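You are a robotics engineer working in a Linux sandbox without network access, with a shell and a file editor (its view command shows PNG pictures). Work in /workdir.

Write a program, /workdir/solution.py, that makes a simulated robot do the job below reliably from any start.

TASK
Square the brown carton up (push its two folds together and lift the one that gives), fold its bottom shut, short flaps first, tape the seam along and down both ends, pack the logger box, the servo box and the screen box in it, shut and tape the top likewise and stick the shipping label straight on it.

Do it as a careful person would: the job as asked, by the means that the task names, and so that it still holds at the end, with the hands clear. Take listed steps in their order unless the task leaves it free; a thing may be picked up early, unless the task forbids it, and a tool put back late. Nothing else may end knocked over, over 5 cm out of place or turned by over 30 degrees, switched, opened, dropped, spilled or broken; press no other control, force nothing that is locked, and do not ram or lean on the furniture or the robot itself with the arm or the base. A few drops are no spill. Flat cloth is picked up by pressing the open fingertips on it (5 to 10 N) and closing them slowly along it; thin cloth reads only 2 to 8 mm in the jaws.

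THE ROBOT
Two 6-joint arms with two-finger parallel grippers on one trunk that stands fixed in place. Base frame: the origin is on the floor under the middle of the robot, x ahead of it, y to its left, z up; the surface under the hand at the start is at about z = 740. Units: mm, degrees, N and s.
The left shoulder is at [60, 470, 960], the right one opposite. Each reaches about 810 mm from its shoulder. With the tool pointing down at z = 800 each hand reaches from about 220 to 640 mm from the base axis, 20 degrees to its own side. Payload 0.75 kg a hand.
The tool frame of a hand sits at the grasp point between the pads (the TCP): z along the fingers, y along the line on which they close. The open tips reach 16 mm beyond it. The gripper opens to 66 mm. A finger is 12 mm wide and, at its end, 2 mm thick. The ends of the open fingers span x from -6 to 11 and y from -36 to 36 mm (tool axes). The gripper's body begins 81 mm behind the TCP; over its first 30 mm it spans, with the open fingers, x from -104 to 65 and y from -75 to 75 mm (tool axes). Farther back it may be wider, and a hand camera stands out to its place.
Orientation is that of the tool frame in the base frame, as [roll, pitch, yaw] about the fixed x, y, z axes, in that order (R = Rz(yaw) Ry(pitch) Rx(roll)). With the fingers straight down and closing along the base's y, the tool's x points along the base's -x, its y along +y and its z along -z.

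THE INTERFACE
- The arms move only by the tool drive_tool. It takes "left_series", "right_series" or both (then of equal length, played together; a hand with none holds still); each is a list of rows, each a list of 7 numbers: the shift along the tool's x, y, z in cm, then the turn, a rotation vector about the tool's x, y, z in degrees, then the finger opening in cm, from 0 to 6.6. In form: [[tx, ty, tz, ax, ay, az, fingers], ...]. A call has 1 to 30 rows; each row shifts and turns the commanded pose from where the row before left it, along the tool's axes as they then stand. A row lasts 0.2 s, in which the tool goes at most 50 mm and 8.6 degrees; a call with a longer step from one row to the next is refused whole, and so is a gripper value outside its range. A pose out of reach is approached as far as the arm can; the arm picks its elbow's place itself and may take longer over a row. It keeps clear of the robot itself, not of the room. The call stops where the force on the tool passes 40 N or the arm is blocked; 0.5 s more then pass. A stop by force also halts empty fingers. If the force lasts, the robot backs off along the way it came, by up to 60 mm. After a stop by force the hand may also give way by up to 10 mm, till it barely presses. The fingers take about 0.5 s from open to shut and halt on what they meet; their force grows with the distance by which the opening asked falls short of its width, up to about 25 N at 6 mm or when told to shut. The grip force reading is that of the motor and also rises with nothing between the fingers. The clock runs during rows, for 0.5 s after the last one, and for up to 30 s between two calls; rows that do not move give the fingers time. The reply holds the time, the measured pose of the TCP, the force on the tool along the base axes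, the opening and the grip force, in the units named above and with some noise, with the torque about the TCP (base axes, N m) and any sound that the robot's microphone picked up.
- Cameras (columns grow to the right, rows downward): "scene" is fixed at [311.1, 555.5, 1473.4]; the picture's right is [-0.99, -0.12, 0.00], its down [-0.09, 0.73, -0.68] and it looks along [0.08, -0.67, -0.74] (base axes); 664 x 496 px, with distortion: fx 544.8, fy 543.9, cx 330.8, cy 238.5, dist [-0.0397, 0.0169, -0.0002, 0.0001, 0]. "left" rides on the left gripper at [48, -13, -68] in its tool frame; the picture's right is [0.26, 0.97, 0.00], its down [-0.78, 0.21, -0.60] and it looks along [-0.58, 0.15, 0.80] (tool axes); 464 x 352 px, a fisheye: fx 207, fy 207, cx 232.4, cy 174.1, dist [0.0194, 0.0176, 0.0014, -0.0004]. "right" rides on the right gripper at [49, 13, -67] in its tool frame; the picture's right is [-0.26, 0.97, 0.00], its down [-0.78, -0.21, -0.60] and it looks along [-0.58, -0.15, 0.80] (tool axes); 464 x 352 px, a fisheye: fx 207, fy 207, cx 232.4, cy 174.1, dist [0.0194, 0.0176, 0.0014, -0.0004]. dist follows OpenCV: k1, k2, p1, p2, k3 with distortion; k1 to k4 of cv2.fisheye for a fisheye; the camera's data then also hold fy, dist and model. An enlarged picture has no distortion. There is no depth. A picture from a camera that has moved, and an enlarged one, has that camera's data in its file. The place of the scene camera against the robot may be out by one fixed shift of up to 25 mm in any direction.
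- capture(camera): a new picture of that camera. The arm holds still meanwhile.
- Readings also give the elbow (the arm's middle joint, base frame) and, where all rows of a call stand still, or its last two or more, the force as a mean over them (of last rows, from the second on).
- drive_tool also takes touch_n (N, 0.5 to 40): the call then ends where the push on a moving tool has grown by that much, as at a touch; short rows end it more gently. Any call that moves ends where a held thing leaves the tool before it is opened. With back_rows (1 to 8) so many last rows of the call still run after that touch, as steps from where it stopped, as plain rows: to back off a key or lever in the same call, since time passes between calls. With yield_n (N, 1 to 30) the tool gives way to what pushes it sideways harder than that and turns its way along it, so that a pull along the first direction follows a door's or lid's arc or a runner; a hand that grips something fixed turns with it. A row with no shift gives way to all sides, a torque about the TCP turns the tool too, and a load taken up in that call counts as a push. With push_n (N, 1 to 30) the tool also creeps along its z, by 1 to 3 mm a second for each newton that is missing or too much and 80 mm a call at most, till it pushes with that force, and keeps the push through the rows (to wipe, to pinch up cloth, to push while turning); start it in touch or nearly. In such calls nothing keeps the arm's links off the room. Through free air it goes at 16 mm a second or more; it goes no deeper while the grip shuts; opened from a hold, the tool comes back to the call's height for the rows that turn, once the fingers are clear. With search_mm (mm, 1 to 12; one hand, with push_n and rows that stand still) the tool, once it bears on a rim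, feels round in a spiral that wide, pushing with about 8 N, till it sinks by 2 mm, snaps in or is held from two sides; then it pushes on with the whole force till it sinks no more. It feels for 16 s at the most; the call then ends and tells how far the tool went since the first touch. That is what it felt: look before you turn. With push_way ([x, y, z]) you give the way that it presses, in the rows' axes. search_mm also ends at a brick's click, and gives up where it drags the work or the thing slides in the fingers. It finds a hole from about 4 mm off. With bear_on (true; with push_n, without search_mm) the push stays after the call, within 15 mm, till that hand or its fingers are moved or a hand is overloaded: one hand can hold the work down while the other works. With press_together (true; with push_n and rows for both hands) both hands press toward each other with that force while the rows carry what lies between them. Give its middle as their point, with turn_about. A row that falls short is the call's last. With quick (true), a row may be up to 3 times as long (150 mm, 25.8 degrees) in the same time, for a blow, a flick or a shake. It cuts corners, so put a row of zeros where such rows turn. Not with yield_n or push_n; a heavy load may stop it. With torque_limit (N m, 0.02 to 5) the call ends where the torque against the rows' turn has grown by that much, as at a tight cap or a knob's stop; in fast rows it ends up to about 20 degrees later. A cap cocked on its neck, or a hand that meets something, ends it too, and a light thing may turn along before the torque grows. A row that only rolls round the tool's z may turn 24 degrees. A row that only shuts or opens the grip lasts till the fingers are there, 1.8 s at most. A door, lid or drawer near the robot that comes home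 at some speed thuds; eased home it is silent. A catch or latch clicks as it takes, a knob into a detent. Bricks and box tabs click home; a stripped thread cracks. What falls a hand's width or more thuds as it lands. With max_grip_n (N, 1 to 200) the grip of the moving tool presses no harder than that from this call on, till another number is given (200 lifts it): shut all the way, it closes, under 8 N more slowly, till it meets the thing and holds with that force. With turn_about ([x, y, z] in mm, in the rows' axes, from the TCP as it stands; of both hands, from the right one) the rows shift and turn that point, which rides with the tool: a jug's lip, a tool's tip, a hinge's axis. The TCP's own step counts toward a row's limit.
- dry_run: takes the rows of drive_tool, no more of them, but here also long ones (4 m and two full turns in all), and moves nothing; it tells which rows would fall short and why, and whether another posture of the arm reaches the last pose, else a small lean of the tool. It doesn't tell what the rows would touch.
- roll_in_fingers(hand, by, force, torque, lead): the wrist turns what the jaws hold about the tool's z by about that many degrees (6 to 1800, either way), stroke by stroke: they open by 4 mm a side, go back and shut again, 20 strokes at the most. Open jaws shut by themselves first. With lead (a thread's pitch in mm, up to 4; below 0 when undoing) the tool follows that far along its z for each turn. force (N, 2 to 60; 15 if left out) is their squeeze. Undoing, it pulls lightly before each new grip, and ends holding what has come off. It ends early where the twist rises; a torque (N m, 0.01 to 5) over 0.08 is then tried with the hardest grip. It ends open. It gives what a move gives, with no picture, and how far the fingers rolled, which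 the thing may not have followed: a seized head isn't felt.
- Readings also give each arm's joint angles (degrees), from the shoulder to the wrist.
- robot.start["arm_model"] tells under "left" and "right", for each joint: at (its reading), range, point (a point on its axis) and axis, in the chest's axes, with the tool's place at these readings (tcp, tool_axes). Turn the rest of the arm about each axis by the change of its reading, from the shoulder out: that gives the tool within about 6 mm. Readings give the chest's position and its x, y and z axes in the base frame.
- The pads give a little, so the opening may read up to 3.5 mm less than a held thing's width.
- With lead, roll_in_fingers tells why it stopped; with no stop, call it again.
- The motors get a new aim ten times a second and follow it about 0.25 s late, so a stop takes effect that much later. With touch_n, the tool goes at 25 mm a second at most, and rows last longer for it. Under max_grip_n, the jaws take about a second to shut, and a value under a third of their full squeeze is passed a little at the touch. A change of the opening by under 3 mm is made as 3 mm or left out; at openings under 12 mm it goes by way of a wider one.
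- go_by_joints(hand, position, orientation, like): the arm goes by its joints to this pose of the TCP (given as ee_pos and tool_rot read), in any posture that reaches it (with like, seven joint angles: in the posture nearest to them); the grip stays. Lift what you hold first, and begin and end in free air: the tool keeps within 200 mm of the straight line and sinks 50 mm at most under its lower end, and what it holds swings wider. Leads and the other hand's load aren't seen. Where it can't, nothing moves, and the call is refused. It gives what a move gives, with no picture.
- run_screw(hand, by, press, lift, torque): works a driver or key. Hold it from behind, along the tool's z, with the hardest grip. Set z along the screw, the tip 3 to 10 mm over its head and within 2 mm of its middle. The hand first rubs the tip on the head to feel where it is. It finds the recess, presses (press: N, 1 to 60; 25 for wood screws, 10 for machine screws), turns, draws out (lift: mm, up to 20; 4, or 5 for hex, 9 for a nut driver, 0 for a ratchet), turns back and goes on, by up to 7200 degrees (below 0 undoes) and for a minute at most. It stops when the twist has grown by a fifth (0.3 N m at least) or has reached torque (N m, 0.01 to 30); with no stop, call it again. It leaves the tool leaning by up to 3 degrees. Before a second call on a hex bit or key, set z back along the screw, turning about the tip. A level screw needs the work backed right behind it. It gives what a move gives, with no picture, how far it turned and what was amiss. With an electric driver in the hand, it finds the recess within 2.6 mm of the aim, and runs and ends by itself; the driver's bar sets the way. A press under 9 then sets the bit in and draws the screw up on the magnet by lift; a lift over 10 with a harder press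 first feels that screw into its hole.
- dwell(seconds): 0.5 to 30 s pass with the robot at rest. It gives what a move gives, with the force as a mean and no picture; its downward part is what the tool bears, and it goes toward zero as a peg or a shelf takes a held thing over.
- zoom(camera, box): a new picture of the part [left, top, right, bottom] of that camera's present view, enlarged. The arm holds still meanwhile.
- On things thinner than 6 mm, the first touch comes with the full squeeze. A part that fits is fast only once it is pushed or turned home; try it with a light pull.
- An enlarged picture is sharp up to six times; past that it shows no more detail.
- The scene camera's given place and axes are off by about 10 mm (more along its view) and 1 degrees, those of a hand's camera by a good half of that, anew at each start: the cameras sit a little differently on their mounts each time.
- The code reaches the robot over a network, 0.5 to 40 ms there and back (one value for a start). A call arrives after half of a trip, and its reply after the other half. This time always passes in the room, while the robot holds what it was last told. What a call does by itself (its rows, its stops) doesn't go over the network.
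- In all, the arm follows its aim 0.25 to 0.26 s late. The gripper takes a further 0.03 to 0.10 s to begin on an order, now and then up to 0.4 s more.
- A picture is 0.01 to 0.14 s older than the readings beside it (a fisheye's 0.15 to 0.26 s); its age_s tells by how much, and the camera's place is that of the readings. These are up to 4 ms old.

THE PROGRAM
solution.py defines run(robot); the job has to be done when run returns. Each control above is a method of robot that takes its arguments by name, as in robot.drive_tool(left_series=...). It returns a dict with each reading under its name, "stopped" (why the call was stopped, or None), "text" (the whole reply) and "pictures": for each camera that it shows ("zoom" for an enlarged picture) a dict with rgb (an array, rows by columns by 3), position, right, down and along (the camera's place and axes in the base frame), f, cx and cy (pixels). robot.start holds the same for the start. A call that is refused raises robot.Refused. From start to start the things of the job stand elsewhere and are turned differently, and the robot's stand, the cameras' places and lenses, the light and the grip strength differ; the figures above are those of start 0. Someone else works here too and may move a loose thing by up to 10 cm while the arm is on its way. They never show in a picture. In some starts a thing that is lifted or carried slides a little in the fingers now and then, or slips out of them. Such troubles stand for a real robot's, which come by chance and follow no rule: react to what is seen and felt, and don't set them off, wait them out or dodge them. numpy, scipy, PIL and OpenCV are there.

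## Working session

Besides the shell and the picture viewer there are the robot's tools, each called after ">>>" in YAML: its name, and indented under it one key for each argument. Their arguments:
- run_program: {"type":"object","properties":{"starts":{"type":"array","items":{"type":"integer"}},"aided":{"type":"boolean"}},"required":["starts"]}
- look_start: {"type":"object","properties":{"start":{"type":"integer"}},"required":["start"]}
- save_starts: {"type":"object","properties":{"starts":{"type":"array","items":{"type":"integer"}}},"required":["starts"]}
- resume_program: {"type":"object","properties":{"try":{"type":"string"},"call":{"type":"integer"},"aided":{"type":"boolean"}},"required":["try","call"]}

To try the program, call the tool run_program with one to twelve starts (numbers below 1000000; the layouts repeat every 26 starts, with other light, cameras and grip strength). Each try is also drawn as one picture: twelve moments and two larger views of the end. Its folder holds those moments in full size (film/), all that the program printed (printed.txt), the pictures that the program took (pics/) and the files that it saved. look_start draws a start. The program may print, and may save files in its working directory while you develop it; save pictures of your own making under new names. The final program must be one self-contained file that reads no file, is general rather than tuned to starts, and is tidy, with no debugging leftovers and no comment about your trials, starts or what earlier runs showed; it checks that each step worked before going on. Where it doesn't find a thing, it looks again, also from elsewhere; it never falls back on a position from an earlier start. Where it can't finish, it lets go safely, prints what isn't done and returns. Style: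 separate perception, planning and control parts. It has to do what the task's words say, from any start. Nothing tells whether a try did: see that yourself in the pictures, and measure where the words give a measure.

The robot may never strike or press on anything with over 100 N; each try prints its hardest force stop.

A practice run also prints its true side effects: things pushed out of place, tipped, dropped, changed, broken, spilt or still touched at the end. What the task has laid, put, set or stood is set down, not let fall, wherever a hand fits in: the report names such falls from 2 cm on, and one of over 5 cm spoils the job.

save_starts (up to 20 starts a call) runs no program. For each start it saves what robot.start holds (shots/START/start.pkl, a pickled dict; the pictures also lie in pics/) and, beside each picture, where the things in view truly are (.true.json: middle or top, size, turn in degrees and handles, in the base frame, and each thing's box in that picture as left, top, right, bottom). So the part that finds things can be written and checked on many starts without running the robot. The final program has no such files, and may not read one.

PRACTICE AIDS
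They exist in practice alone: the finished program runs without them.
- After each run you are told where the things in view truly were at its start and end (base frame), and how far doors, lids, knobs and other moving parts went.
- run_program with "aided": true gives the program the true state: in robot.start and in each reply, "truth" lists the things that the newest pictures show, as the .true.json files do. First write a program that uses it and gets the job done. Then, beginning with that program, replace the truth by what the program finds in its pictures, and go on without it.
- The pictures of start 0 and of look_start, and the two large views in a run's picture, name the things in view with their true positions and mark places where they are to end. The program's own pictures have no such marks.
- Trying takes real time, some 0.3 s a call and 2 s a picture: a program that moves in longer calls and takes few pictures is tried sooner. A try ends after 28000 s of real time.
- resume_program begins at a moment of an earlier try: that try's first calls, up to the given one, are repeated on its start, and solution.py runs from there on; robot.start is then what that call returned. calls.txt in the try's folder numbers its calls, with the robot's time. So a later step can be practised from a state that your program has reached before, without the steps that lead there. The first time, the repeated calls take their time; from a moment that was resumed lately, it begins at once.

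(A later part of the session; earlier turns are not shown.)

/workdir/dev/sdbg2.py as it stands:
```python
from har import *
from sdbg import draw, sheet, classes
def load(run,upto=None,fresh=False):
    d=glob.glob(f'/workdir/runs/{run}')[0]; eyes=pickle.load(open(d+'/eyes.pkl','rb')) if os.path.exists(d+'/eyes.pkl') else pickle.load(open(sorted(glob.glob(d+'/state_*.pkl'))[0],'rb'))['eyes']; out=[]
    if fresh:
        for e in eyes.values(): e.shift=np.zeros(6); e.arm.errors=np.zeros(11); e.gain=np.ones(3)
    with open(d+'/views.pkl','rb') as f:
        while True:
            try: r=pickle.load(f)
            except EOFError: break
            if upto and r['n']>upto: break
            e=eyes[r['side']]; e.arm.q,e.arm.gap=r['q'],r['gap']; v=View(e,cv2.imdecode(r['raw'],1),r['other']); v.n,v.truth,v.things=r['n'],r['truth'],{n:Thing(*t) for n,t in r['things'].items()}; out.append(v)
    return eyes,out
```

```bash
cd /workdir && tmp/L 39 "taping the bottom" 100 130| grep -v -E "true u|pinned|both|left only"; echo; tmp/L 47 "folding the short" 60 150
```

```text
[341] ===== taping the bottom
[349]   see carton [336.4 -152 -48.7 92.4 47.3 82.9 0.8 81.1] share 0.78 u-138.8/-0.00 th92.3 bot 49 89 0 85
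[381]   see carton [336.2 -151 -48.4 92.3 90 90 90 90] share 1.00 u-138.8/-0.00 th92.4 bot 90 90 90 90
[386]   see tape gun [459.6 -547.7 35.7] share 0.69 err [-0.4 2.3 0.7] z769 t0
[391] gap 22.00
[397]    gun p[-40 18 29] pv39 ip-0.2 roller[438 -72 -116] ph41 gap22 u-138.8/-0.00 th92.4 bot 89 90 90 90
[405]    gun p[-38 16 37] pv42 ip-0.8 roller[-17 135 -51] ph80 gap22 u-138.7/0.00 th92.4 bot 89 90 90 90
[406] roll [125 -50 78 0 0 0] e [-0.1 -0.4 2.5] [-0 -0.1 -0.3] F [5.3 25.4 -1] gap 22.00
[407] >> heard: rip
[407] roll [95 13.3 78 4 90 13] e [5.9 7.5 -9.2] [1.3 -0.9 1.3] F [-4.8 -14.5 -9.3] gap 24.50
[410]    gun p[-36 26 37] pv44 ip8.9 roller[-18 121 3] ph72 gap24 u-138.7/-0.00 th92.4 bot 89 90 90 90
[411] >> heard: rip
[411] roll [45 13.3 78 4 90 13] e [0.6 2 1.2] [1 -0.3 0.1] F [3.7 14.9 7.7] gap 25.60
[414] >> heard: rip, rip
[414] roll [-70 13.3 78 4 90 13] e [-0.9 0.2 1.9] [0.3 0.1 0.2] F [2 10.7 5.4] gap 25.60
[420]    gun p[-35 28 36] pv43 ip11.8 roller[-20 -41 15] ph69 gap26 u-138.7/0.00 th92.3 bot 90 90 90 90
[421] >> heard: rip, rip
[421] roll [-132 8 76 0 90 8] e [-2.9 -0.4 5.2] [-0.1 0.6 -0.1] F [3 9.2 4.4] gap 24.80
[422] roll [-133 -7 37 0 180 0] e [0.2 2.5 3.9] [0.6 -0.2 0.1] F [5.6 5.2 1] gap 23.80
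[426] roll [-125 -7 37 0 180 0] e [-2.7 2.6 2.9] [1 -0.2 0.3] F [-4.2 -6.3 -0.4] gap 23.80
[429]    gun p[-36 25 39] pv46 ip8.2 roller[-32 -100 15] ph28 gap24 u-138.7/0.00 th92.4 bot 90 90 90 90
[430] roll [-125 -48 41 -11 180 7] e [0.8 11 14.4] [3.4 -0.6 0.3] F [-0.3 -4 9.8] gap 24.50
[433]    gun p[-36 26 39] pv47 ip9 roller[-35 -69 14] ph19 gap24 u-138.7/-0.00 th92.4 bot 90 90 90 90
[434] roll [-125 -48 51 -11 180 5] e [-2.6 10.5 11.8] [3.3 -0.8 1.6] F [-4 -6 3.4] gap 26.60
[435] roll [-125 -48 55 -11 180 5] e [-3.4 10.3 11.8] [3.2 -0.2 1.4] F [-2.6 -8.1 6.7] gap 27.70
[436] roll [-125 -48 59 -11 180 5] e [-2.9 9.9 11.3] [3.2 -0.2 1.5] F [-3.5 -9.6 8.4] gap 29.50
[439]    gun p[-34 35 37] pv47 ip16.2 roller[-41 -39 15] ph30 gap30 u-138.7/0.00 th92.3 bot 90 90 90 90
[440] >> heard: snap, rip
[444] >> heard: snap
[450]    gun p[-45 20 39] pv42 ip2 roller[433 -28 -144] ph44 gap22 u-138.6/0.00 th92.4 bot - 90 90 -
[456]   see tape gun [466.2 -542.1 36.3] share 0.79 err [0.2 1.9 0.3] z769 t0
[462] tape ............#################################################........
[462] TAPE 0 224 20
[468]   see carton [336.3 -151.3 -48.7 92.6 89.7 90 86.6 89.8] share 0.87 u-138.7/0.00 th92.4 bot 90 90 90 90
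[476]   see carton [335.8 -151 -48.7 92.5 89.7 90 86.6 89.8] share 0.81 u-138.7/0.00 th92.4 bot 90 90 90 90
[504]   see carton [338.3 -152.9 -48.7 92.4 90 90 90 90] share 1.00 u-138.7/0.00 th92.3 bot 90 90 90 90
[509]   see tape gun [466.4 -542.1 36.2] share 0.83 err [0.4 1.9 0.2] z769 t0
[514] gap 22.00
[520]    gun p[-40 17 29] pv39 ip-0.4 roller[436 -62 -114] ph41 gap22 u-138.7/0.00 th92.3 bot 90 90 90 90
[528]    gun p[-40 17 29] pv39 ip0.2 roller[-2 135 -49] ph79 gap22 u-138.6/0.00 th92.3 bot 90 90 90 90
[529] roll [125 -50 78 0 0 0] e [-0.4 0.4 -0.1] [0.2 0 -0.1] F [5.5 26.2 -1.7] gap 22.00
[530] >> heard: rip, rip
[530] roll [95 13.3 78 4 90 13] e [4.8 4.2 -10.1] [0.6 -0.7 1.5] F [-4.3 -13.8 -7.5] gap 24.80
[533]    gun p[-37 27 30] pv42 ip10.7 roller[-9 123 5] ph71 gap25 u-138.6/-0.00 th92.3 bot 90 90 90 90
[534] >> heard: rip
[534] roll [45 13.3 78 4 90 13] e [3.2 1.1 -0.3] [0.8 -0.5 -0] F [4.4 15 6.6] gap 25.20
[537] >> heard: rip, rip
[537] roll [-70 13.3 78 4 90 13] e [-2.2 -4.7 0.8] [-0.9 0.2 -0.3] F [2.2 10.5 5.6] gap 22.00
[543]    gun p[-41 16 29] pv38 ip-0.6 roller[-1 -91 14] ph83 gap22 u-138.7/0.00 th92.3 bot 90 90 90 90
[544] >> heard: rip
[544] roll [-132 8 76 0 90 8] e [-0.9 -8.1 -1.8] [-1.9 0.3 -0.7] F [2.5 10.2 -1] gap 22.00
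[545] roll [-133 -7 37 0 180 0] e [-0.3 -6.4 -3.9] [-1.8 1.1 -0.6] F [4 5.5 -1.5] gap 22.30
[547] roll [-125 -7 37 0 180 0] e [-0.9 -0.5 -0.3] [-0 -0.3 0.3] F [-4.8 -7.2 -7.3] gap 22.30
[550]    gun p[-46 14 33] pv39 ip-2.6 roller[-1 -128 -17] ph40 gap22 u-138.7/0.00 th92.3 bot 90 90 90 90
[551] roll [-125 -48 41 -11 180 7] e [3 2.2 0.9] [-0 0.1 -0.7] F [1.5 -6.5 2.2] gap 26.30
[552] >> heard: snap
[554]    gun p[-52 1 29] pv33 ip-15.2 roller[29 -129 -59] ph45 gap26 u-138.7/0.00 th92.3 bot 90 90 90 90
[557]    gun p[-52 1 29] pv33 ip-15.3 roller[29 -129 -59] ph45 gap26 u-138.7/0.00 th92.3 bot 90 90 90 90
[566]    gun p[-51 6 34] pv38 ip-10.6 roller[476 -19 -122] ph40 gap25 u-138.6/0.00 th92.3 bot - 90 90 -
[572]   see tape gun [479.2 -542.4 30.4] share 0.64 err [-0.8 2.6 0.4] z769 t0
[578] tape ............#####################################################....
[578] TAPE 0 224 41
[584]   see carton [336.5 -151.5 -48.8 92.6 88.4 89.8 86.4 90] share 0.86 u-138.7/-0.00 th92.3 bot 90 90 90 90
[592]   see carton [335.9 -151.1 -48.8 92.5 88.4 89.8 86.4 90] share 0.79 u-138.7/0.00 th92.3 bot 90 90 90 90
[621]   see carton [338.3 -153.4 -48.5 92.4 90 90 90 90] share 1.00 u-138.7/-0.00 th92.3 bot 90 90 90 90
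[626]   see tape gun [479.7 -542.6 30.2] share 0.80 err [-0.3 2.4 0.2] z769 t0
[630] gap 22.00
[636]    gun p[-40 18 27] pv39 ip0 roller[456 -59 -113] ph41 gap22 u-138.7/-0.00 th92.3 bot 90 90 90 90
[644]    gun p[-45 15 31] pv38 ip-2.3 roller[2 127 -54] ph82 gap22 u-138.7/-0.00 th92.3 bot 90 90 90 90
[645] roll [125 -50 78 0 0 0] e [0.1 3.4 1.7] [0.9 0 0.6] F [6.3 25.7 -1.4] gap 22.00
[646] >> heard: rip
[646] roll [95 13.3 78 4 90 13] e [5.4 3 -13.7] [-0.3 -1 0.9] F [-4.1 -15.5 -10.5] gap 24.80
[649]    gun p[-43 27 32] pv41 ip10.3 roller[-3 122 -6] ph72 gap25 u-138.7/-0.02 th92.3 bot 90 90 90 90
[650] roll [45 13.3 78 4 90 13] e [0.2 19.1 -4.3] [4.7 -0.6 2.6] F [3.3 24.5 1.2] gap 27.40
[652] >> heard: snap
[653] roll [-70 13.3 78 4 90 13] e [0.1 -19.3 -5.8] [-4.2 0 -1.9] F [2.6 12.8 -1.6] gap 22.30
[661]    gun p[-49 21 35] pv42 ip3.7 roller[-9 -90 -5] ph82 gap22 u-161.1/-0.00 th92.4 bot 90 90 90 90
[662] roll [-132 8 76 0 90 8] e [-3.5 -8.9 -2.9] [-2.1 0.8 -1.5] F [2 10.3 -2] gap 22.30
[663] roll [-133 -7 37 0 180 0] e [-4 -4.1 -4] [-1.4 1.3 -0.2] F [3.7 6.3 -1.7] gap 22.30
[667] roll [-125 -7 37 0 180 0] e [-0.3 0.2 -0.1] [0.1 0.1 0.2] F [-3.9 -5.5 -7.3] gap 22.30
[670]    gun p[-50 21 34] pv42 ip3.2 roller[-6 -107 -5] ph34 gap22 u-161.1/-0.00 th92.4 bot 90 90 90 90
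[671] roll [-125 -48 41 -11 180 7] e [3.6 6.7 7] [2 -0.9 -0.1] F [0.4 -1.1 0.9] gap 22.30

[317] ===== folding the short bottom flaps
[323]   see carton [325.4 0.5 -0.2 90 -1.6 -0.8 -1.1 -1.2] share 0.68 u-89.9/0.00 th90.2 bot 0 0 0 0
[330] 85 | L [249 92 982] e[2 -1 -1 0 0 1] F[-7 11 -0] g66 | R [247 -92 983] e[1 -1 -1 -0 0 -1] F[-7 -12 -1] g66
[330]    true u-89.9/0.00 th90.1 bot 0 37 0 37
[334] 63 | L [243 68 948] e[-2 -2 0 -1 -0 0] F[2 0 7] g66 | R [243 -66 948] e[-2 1 1 0 -0 -0] F[3 -1 8] g66
[334]    true u-89.9/0.00 th89.3 bot 0 80 0 79
[335] 60 | L [244 66 936] e[-0 0 -1 -0 -0 0] F[2 -0 8] g66 | R [244 -65 937] e[-0 -0 1 0 -0 -0] F[3 -1 7] g66
[335]    true u-90/0.00 th89.3 bot 0 93 0 93
[338] 56 | L [244 61 929] e[-2 -1 1 -1 0 -1] F[-6 6 5] g41 | R [244 -59 930] e[-2 1 2 1 -0 0] F[-6 -8 5] g39
[338]    true u-89.8/-0.00 th87.4 bot 9 89 0 92
[341] 52 | L [259 59 915] e[-0 1 -2 -1 0 -1] F[-6 7 5] g9 | R [259 -58 916] e[0 -1 -1 1 1 0] F[-9 -11 7] g9
[341]    true u-89.9/-0.00 th87.4 bot 39 93 0 95
[351] held | L [318 25 1001] e[1 -0 -1 1 -0 -0] F[-0 -2 10] g65 | R [259 -57 916] e[1 -1 -1 1 0 1] F[-5 -4 7] g8
[351]    true u-89.9/-0.00 th87.4 bot 43 93 0 89
[359] ironed | L [344 26 945] e[-0 0 -1 1 1 0] F[0 -1 4] g66 | R [263 -197 1040] e[2 1 -0 0 -0 0] F[5 2 2] g55
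[359]    true u-86.5/0.00 th87.7 bot 21 77 -0 88
[375]   see carton [325.4 0.5 -0.2 90 48 80 0 80] share 0.06 u-86.5/0.00 th87.7 bot 21 77 -0 88
[397] FAILED folding the short bottom flaps: the carton is not to be found
```

```bash
cd /workdir && cat tmp/raw.py; for s in 26 27 30 39; do grep -m1 -n "see tape gun" runs/106_start$s/log.txt | head -1; grep "see tape gun" runs/106_start$s/log.txt | sed -n 3p;  grep "pinched" runs/106_start$s/log.txt | head -1; done; head -c 600 runs/106_start39/calls.txt; ls runs/106_start39 | head -40 | tr '\n' ' '
```

```text
import sys; sys.path.insert(0,'/workdir/dev')
from sdbg2 import *
ims=[]
for spec in sys.argv[1:]:
    run,ns=spec.split(':'); eyes,V=load(run)
    for n in ns.split(','):
        v=min(V,key=lambda v:abs(v.n-int(n))); im=np.uint8(np.clip(v.rgb*1.2,0,1)**.8*255); im=cv2.resize(im,None,fx=1.4,fy=1.4,interpolation=cv2.INTER_CUBIC); cv2.putText(im,f'{run} {v.n} {v.eye.arm.side}',(2,14),0,.5,(255,255,255)); ims.append(im)
sheet(ims,min(3,len(ims)),w=620)
5:[66 75s]   see tape gun [456.5 -505.2 3.9] share 0.60 err [-1.5 -4.2 0.9] z769 t0
[401 548s]   see tape gun [460.2 -502.8 4.7] share 0.57 err [-1.8 -2.8 0.7] z769 t0
[279 396s] pinched 2.40 33.30
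5:[66 76s]   see tape gun [550.9 -481.7 12.9] share 0.53 err [2.9 -1.7 -0.1] z769 t0
[426 582s]   see tape gun [609.5 -420.4 10.8] share 0.58 err [4.5 -3.4 -0.2] z769 t0
[277 399s] pinched 2.30 33.20
5:[66 75s]   see tape gun [486.6 -478.5 348.9] share 0.61 err [-10.4 -4.5 -0.1] z769 t0
[428 588s]   see tape gun [486.5 -474.1 350.4] share 0.83 err [-9.5 -3.1 0.4] z769 t0
[305 434s] pinched 2.50 33.40
5:[66 76s]   see tape gun [459.3 -550.0 37.1] share 0.61 err [-0.7 -0.0 2.1] z769 t0
[456 637s]   see tape gun [466.2 -542.1 36.3] share 0.79 err [0.2 1.9 0.3] z769 t0
[331 476s] pinched 2.50 20.50
1 1.2 s drive_tool
2 2.5 s go_by_joints
3 4.3 s go_by_joints
4 5.4 s dwell
5 5.4 s capture
6 7.4 s go_by_joints
7 9.4 s go_by_joints
8 11.0 s go_by_joints
9 12.1 s dwell
10 12.1 s capture
11 15.0 s go_by_joints
12 17.8 s go_by_joints
13 18.8 s dwell
14 18.8 s capture
15 21.6 s go_by_joints
16 22.9 s go_by_joints
17 23.9 s dwell
18 23.9 s capture
19 25.9 s go_by_joints
20 27.8 s go_by_joints
21 28.8 s dwell
22 28.8 s capture
23 31.1 s go_by_joints
24 32.3 s go_by_joints
25 33.3 s dwell
26 33.3 s capture
27 35.2 s go_by_joints
28 36.2 s dwell
29 36.2 s capture
30 38.0 s go_by_joints
31 39.1 s dwcalls.txt eyes.pkl film film.png key_1.pkl key_2.pkl key_3.pkl key_4.pkl key_5.pkl key_6.pkl key_gun397.pkl key_gun520.pkl key_gun636.pkl log.txt pics printed.txt solution.py state_1.pkl state_2.pkl state_3.pkl state_4.pkl state_5.pkl state_6.pkl state_gun397.pkl state_gun520.pkl state_gun636.pkl views.pkl 
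```

```bash
cd /workdir; wc -l dev/*.py; cat dev/core.py
```

```text
   156 dev/base.py
    59 dev/bot.py
    12 dev/c1.py
    31 dev/c2.py
    15 dev/c3.py
   377 dev/core.py
    66 dev/dbg.py
    72 dev/ex.py
    82 dev/fit.py
    37 dev/hand.py
    90 dev/har.py
     8 dev/hist.py
    17 dev/id.py
    11 dev/id2.py
    11 dev/id3.py
   328 dev/job.py
   679 dev/job2.py
    17 dev/ortho.py
    25 dev/ov.py
    85 dev/plan.py
    33 dev/sdbg.py
    13 dev/sdbg2.py
   421 dev/see.py
    24 dev/shapes.py
   284 dev/ways.py
  2953 total
"""geometry, kinematics, low-level control"""
import numpy as np
from scipy.spatial.transform import Rotation

SIDES = ('left', 'right')
X, Y, Z = np.eye(3)
TABLE = 740.0
TIP = 16 * Z


def vec(*a):
    return np.array(a, float)


def unit(v):
    return np.asarray(v, float) / np.linalg.norm(v)


def norm(v):
    return float(np.linalg.norm(v))


def sind(a):
    return np.sin(np.radians(a))


def cosd(a):
    return np.cos(np.radians(a))


def atand(y, x):
    return np.degrees(np.arctan2(y, x))


def wrap(a, period=360):
    return (a + period / 2) % period - period / 2


def cross(a, b):
    return np.array([a[1] * b[2] - a[2] * b[1], a[2] * b[0] - a[0] * b[2], a[0] * b[1] - a[1] * b[0]])


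def turn(v):
    """Rotation matrix of a rotation vector in degrees."""
    a = norm(v)
    if a < 1e-9:
        return np.eye(3)
    x, y, z = v / a
    k = np.array([[0, -z, y], [z, 0, -x], [-y, x, 0]])
    return np.eye(3) + sind(a) * k + (1 - cosd(a)) * k @ k


def rotvec(R):
    return Rotation.from_matrix(R).as_rotvec(degrees=True)


def axes(z, x=None, y=None):
    """Right-handed axes with this z, and x or y as near to the given one as can be."""
    z = unit(z)
    y = unit(cross(z, x)) if y is None else unit(y - z * (y @ z))
    return np.c_[cross(y, z), y, z]


class Pose:
    def __init__(self, p=(0, 0, 0), R=np.eye(3)):
        self.p, self.R = np.array(p, float), R

    def __matmul__(self, other):
        return Pose(self.at(other.p), self.R @ other.R)

    def __add__(self, shift):
        return Pose(self.p + shift, self.R)

    def __sub__(self, shift):
        return Pose(self.p - shift, self.R)

    def inv(self):
        return Pose(-self.p @ self.R, self.R.T)

    def at(self, *point):
        return np.array(point if len(point) == 3 else point[0], float) @ self.R.T + self.p

    def local(self, point):
        return (point - self.p) @ self.R

    def nudged(self, d):
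        return Pose(self.p + d[:3], turn(d[3:]) @ self.R)

    def minus(self, other):
        return np.r_[self.p - other.p, rotvec(self.R @ other.R.T)]

    def turned(self, v, about):
        R = turn(v)
        return Pose(about + R @ (self.p - about), R @ self.R)

    def toward(self, other, share):
        return self.nudged(other.minus(self) * share)


UPPER, FORE, HAND = np.hypot(300, 60), 300.0, 199.7
LIMITS = np.array([[-175, -104, 2, -175, -105, -175], [175, 70, 178, 175, 126, 175]], float)
TOOL_AXES = np.array([[0, 0, 1], [0, 1, 0], [-1, 0, 0.]])
SIGN = {'left': 1, 'right': -1}


def shoulder(side):
    return vec(60, 470 * SIGN[side], 960)


def chain(side, q):
    """Tool pose, and a point and the direction of each joint's axis."""
    s, S = SIGN[side], shoulder(side)
    upper = turn(-s * q[0] * Z) @ turn(q[1] * Y)
    elbow = S + upper @ vec(60, 0, 300)
    fore = upper @ turn((q[2] - 90) * Y)
    wrist = elbow + fore[:, 0] * FORE
    hand = fore @ turn(-s * q[3] * X) @ turn(q[4] * Y)
    tool = Pose(wrist + hand[:, 0] * HAND, hand @ turn(-s * q[5] * X) @ TOOL_AXES)
    return (tool, np.array([S, S, elbow, wrist, wrist, wrist]),
            np.array([-s * Z, upper[:, 1], upper[:, 1], -s * fore[:, 0], hand[:, 1], -s * hand[:, 0]]))


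def fk(side, q):
    return chain(side, q)[0]


def ik(side, pose, near=None, margin=0, by_bend=False):
    """Joint angles for a pose (the wrist's posture nearest to near), or None."""
    s = SIGN[side]
    w = pose.p - pose.R[:, 2] * HAND - shoulder(side)
    d = norm(w)
    if not 60 < d < UPPER + FORE - 1:
        return None
    azimuth, rise = atand(w[1], w[0]), atand(w[2], np.hypot(w[0], w[1]))
    upper = rise + np.degrees(np.arccos((UPPER ** 2 + d * d - FORE ** 2) / (2 * UPPER * d)))
    fore = rise - np.degrees(np.arccos((FORE ** 2 + d * d - UPPER ** 2) / (2 * FORE * d)))
    q2 = atand(300, 60) - upper
    T = (turn(azimuth * Z) @ turn(-fore * Y)).T @ pose.R
    z, found = T[:, 2], []
    for flip in (1, -1):
        bend = flip * np.degrees(np.arccos(np.clip(z[0], -1, 1)))
        roll = atand(flip * z[1], -flip * z[2])
        rest = (turn(roll * X) @ turn(bend * Y)).T @ T
        found.append(vec(-s * azimuth, q2, 90 - fore - q2, -s * roll, bend, -s * atand(rest[2, 1], rest[1, 1])))
    q = found[0] if near is None else min(found, key=lambda q: np.abs(wrap(q - near))[[4] if by_bend else [3, 4, 5]].sum())
    if margin is None or (np.all(q > LIMITS[0] + margin) and np.all(q < LIMITS[1] - margin)):
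        return q
    return None


def weight_torques(side, q, load=(0, Z)):
    tool, points, dirs = chain(side, q)
    S, elbow, wrist = points[1:4]
    parts = [(.8, (S + elbow) / 2, 1), (.8, elbow + (wrist - elbow) * .61, 2), (.85, tool.at(0, 0, -107), 5),
             (load[0], tool.at(load[1]), 5)]
    tau = np.zeros(6)
    for mass, centre, last in parts:
        arm = (centre - points) / 1000
        tau[:last + 1] += (9.81 * mass * (dirs[:, 1] * arm[:, 0] - dirs[:, 0] * arm[:, 1]))[:last + 1]
    return tau


def filled(poses):
    """The path through these poses in short steps."""
    path = poses[:1]
    for a, b in zip(poses, poses[1:]):
        d = b.minus(a)
        n = int(max(norm(d[:3]) / 50, norm(d[3:]) / 12)) + 1
        path += [a.nudged(d * k / n) for k in range(1, n + 1)]
    return path


def posture(side, poses, now=None):
    """(room to the joints' ends and to a straight wrist, joint angles along it) for the wrist posture that suits a path best."""
    found, poses = [], filled(poses)
    for near in (vec(0, 0, 0, 0, 90, 0), vec(0, 0, 0, 0, -90, 0)) if now is None else (now,):
        room, path = 60, []
        for pose in poses:
            q = ik(side, pose, path[-1] if path else near, None, by_bend=not path and now is None)
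            if q is None:
                room = -360
                break
            step = np.abs(q - path[-1]).max() if path else 0
            trunk = min(norm(pose.at(20, y, -127) - vec(58, 488 * SIGN[side], 914)) for y in (43, -43)) - 194
            path.append(q)
            bend = max(0, q[4] * np.sign(path[0][4]))
            room = min(room, *(q - LIMITS[0]), *((LIMITS[1] - q) * (1, 3, 1, 1, 1, 1)), 2 * (q[2] - 20), 70 - step, trunk, 4 + bend * 1.2)
        found.append((room - .02 * np.abs([q[3:] for q in path] or 0).mean(), path))
    return max(found, key=lambda f: f[0])


SAG, GIVE = vec(0, .137, .125, .68, .32, .3), vec(.73, .17, .15, .62, .31, 3)
DRAG, DRAG_LOAD = vec(.13, .2, .5, .2, .3, .2), vec(0, .09, 0, 0, 0, 0)


class Failed(Exception):
    pass


class Arm:
    """What is known of one arm. Poses are true ones: the readings corrected by the errors of its joints and of its base."""

    def __init__(self, side, reading):
        self.side = side
        self.errors = np.zeros(11)
        self.load = (0, Z)
        self.grip = 66.0
        self.read(reading)
        self.settle()

    def read(self, r):
        s = self.side
        self.reading = Pose(r[s + '_ee_pos'], Rotation.from_euler('xyz', r[s + '_tool_rot'], degrees=True).as_matrix())
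        joints = np.delete(np.array(r[s + '_joint angles'], float), 2)
        q = ik(s, self.reading, joints, None)
        self.q = joints if q is None or np.abs(q - joints).max() > 3 else q
        self.force = np.array(r[s + '_contact_force'], float)
        self.moment = np.array(r[s + '_moment'], float)
        self.gap, self.squeeze = r[s + '_finger_gap'], r[s + '_grasp_force']

    @property
    def offset(self):
        return self.errors[:6]

    @property
    def base(self):
        return Pose().turned(vec(*self.errors[9:], 0), shoulder(self.side)) + self.errors[6:9]

    @property
    def pose(self):
        return self.base @ fk(self.side, self.q + self.offset)

    @property
    def error(self):
        return self.pose.minus(self.goal)

    def settle(self):
        """After a stop the robot's command is where the arm stands."""
        self.goal, self.aim, self.lead, self.sent, self.strain = self.pose, self.q, np.zeros(6), self.reading, np.zeros(9)
        self.ease()

    def ease(self):
        """Have the next move drop the correction and the push."""
        self.fix, self.push = np.zeros(6), (np.zeros(3), TIP)

    def command(self, goal, strain, near, lead):
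        """Joint target, friction lead and the pose to command so that the tool truly comes to goal; strain is a correction and a force."""
        q = ik(self.side, self.base.inv() @ goal.nudged(strain[:6]), near, None)
        if q is None or np.abs(q - near).max() > (100 if abs(q[4]) > 15 else 200) or np.any((q - self.offset - LIMITS[0]) * (LIMITS[1] - q + self.offset) < 0):
            raise Failed(f'the {self.side} hand cannot reach {goal.p.round()}')
        q = q - self.offset
        tau = weight_torques(self.side, q, self.load)
        drag = DRAG + DRAG_LOAD * np.abs(tau)
        lead = np.zeros(6) if lead is None else np.clip(lead + 8 * (q - near), -drag, drag)
        tool, points, dirs = chain(self.side, q)
        press = np.cross(dirs, tool.at(self.push[1]) - points) @ strain[6:] / 1000
        return q, lead, fk(self.side, q - SAG * tau + GIVE * press + lead)


class Control:
    def __init__(self, robot):
        self.robot = robot
        self.arms = {s: Arm(s, robot.start) for s in SIDES}
        self.reply = robot.start

    def __getitem__(self, side):
        return self.arms[side]

    def call(self, name, **args):
        try:
            reply = getattr(self.robot, name)(**args)
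        except self.robot.Refused as refusal:
            raise Failed(f'the robot refuses a move: {refusal}')
        if 'left_ee_pos' in reply:
            self.reply = reply
            for arm in self.arms.values():
                arm.read(reply)
        return reply

    def jump(self, side, goal, near=None):
        """Go by the joints, through free air."""
        arm = self[side]
        arm.ease()
        arm.strain = np.zeros(9)
        q = ik(side, goal, near)
        if q is None:
            raise Failed(f'the {side} hand cannot reach {goal.p.round()}')
        q, _, sent = arm.command(goal, arm.strain, q, None)
        reply = self.call('go_by_joints', hand=side, position=sent.p.tolist(), like=np.insert(q, 2, 0).tolist(),
                          orientation=Rotation.from_matrix(sent.R).as_euler('xyz', degrees=True).tolist())
        arm.goal, arm.aim, arm.sent, arm.lead = goal, q, sent, np.zeros(6)
        for s in SIDES:
            if reply['stopped'] and (s == side or f'({s} hand)' in reply['stopped']):
                self[s].settle()
        return not reply['stopped']

    def move(self, paths, speed=150, spin=30, grip={}, push={}, wait=0, relax=True, **options):
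        """Move the hands together through their lists of poses; False if the robot stopped on the way.

        push gives a hand's force (one, or one for each pose) and the point of the tool at which it acts."""
        paths = {s: p if isinstance(p, list) else [p] for s, p in paths.items()}
        count = max(map(len, paths.values()))
        goals = {s: [(self[s].goal, self[s].strain)] for s in paths}
        for i in range(count):
            ends = {s: (p[min(i, len(p) - 1)] or goals[s][-1][0], np.r_[self[s].fix, np.broadcast_to(push.get(s, self[s].push)[0], (count, 3))[i]])
                    for s, p in paths.items()}
            steps = [ends[s][0].minus(goals[s][-1][0]) + (ends[s][1] - goals[s][-1][1])[:6] for s in paths]
            n = int(np.ceil(max(max(norm(d[:3]) / speed, norm(d[3:]) / spin, .01) for d in steps) * 5 - 1e-6))
            for s in paths:
                (pose, before), (end, after) = goals[s][-1], ends[s]
                goals[s] += [(pose.toward(end, k / n), before + (after - before) * k / n) for k in range(1, n + 1)]
        plan = {}
        for s in paths:
            arm = self[s]
            arm.grip, arm.strain = grip.get(s, arm.grip), goals[s][-1][1]
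            arm.push = (arm.strain[6:], push.get(s, arm.push)[1])
            plan[s] = [(arm.goal, arm.aim, arm.lead, arm.sent)]
            for goal, strain in goals[s][1:] + goals[s][-1:] * (wait + relax):
                plan[s].append((goal, *arm.command(goal, strain, *plan[s][-1][1:3])))
            if relax:
                plan[s].append((goal, *arm.command(goal, strain, plan[s][-1][1], None)))
        return self.play(plan, options)

    def play(self, plan, options, tries=3):
        """Send each hand's list of (goal, joints, lead, command), which begins with its present state."""
        lists = list(plan.values())
        for i in reversed(range(1, len(lists[0]))):
            steps = [rows[i][3].minus(rows[i - 1][3]) for rows in lists]
            n = int(max(max(norm(d[:3]) / 45, norm(d[3:]) / 8) for d in steps)) + 1
            for rows in lists:
                rows[i:i] = [(*rows[i][:3], rows[i - 1][3].toward(rows[i][3], k / n)) for k in range(1, n)]
        for first in range(0, len(lists[0]) - 1, 30):
            part = {s: rows[first:first + 31] for s, rows in plan.items()}
            series = {s + '_series': [[*(a[3].local(b[3].p) / 10).tolist(), *rotvec(a[3].R.T @ b[3].R).tolist(), self[s].grip / 10]
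                                      for a, b in zip(rows, rows[1:])] for s, rows in part.items()}
            reply = self.call('drive_tool', **series, **options)
            short = [s for s in part if f'{s} hand out of reach' in reply['text']]
            stopped = reply['stopped'] or (short and 'out of reach')
            reached = len(part[s := next(iter(part))]) - 1
            if stopped:
                reached = min(range(reached + 1), key=lambda k: sum(norm(rows[k][3].minus(self[s].reading)) for s, rows in part.items()))
            for s, rows in part.items():
                arm = self[s]
                arm.goal, arm.aim, arm.lead, arm.sent = rows[reached]
                if reply['stopped'] and (f'({s} hand)' in stopped or len(part) == 1):
                    arm.settle()
                elif s in short:
                    arm.goal, arm.aim, arm.sent = arm.pose, arm.q, arm.sent.nudged(arm.error)
            if stopped and 'left the tool' in stopped and tries:
                rest = {s: [(self[s].goal, self[s].aim, self[s].lead, self[s].sent)] + rows[first + reached:] for s, rows in plan.items()}
                return self.play(rest, options, tries - 1)
            if stopped:
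                return False
        return True

    def trim(self, *sides, tol=1.2, free=(), tries=3):
        """Correct what is left between the hands and their goals, but for the free directions."""
        for _ in range(tries):
            off = []
            for s in sides:
                e = self[s].error
                for d in free:
                    e[:3] -= d * (e[:3] @ d)
                if norm(e[:3]) > tol or norm(e[3:]) > max(1, tol / 2):
                    self[s].fix = np.clip(self[s].fix - .8 * np.clip(e, -10, 10), -25, 25)
                    off.append(s)
            if not off or not self.move({s: None for s in off}):
                break

    def follow(self, paths, gain=.7, most=30, **options):
        """Go through the poses one by one against a load, making up for what the arms give way."""
        for poses in zip(*paths.values()):
            if not self.move(dict(zip(paths, poses)), relax=False, **options):
                return False
            for s in paths:
                self[s].fix[:3] = np.clip(self[s].fix[:3] - gain * self[s].error[:3], -most, most)
        return True
```

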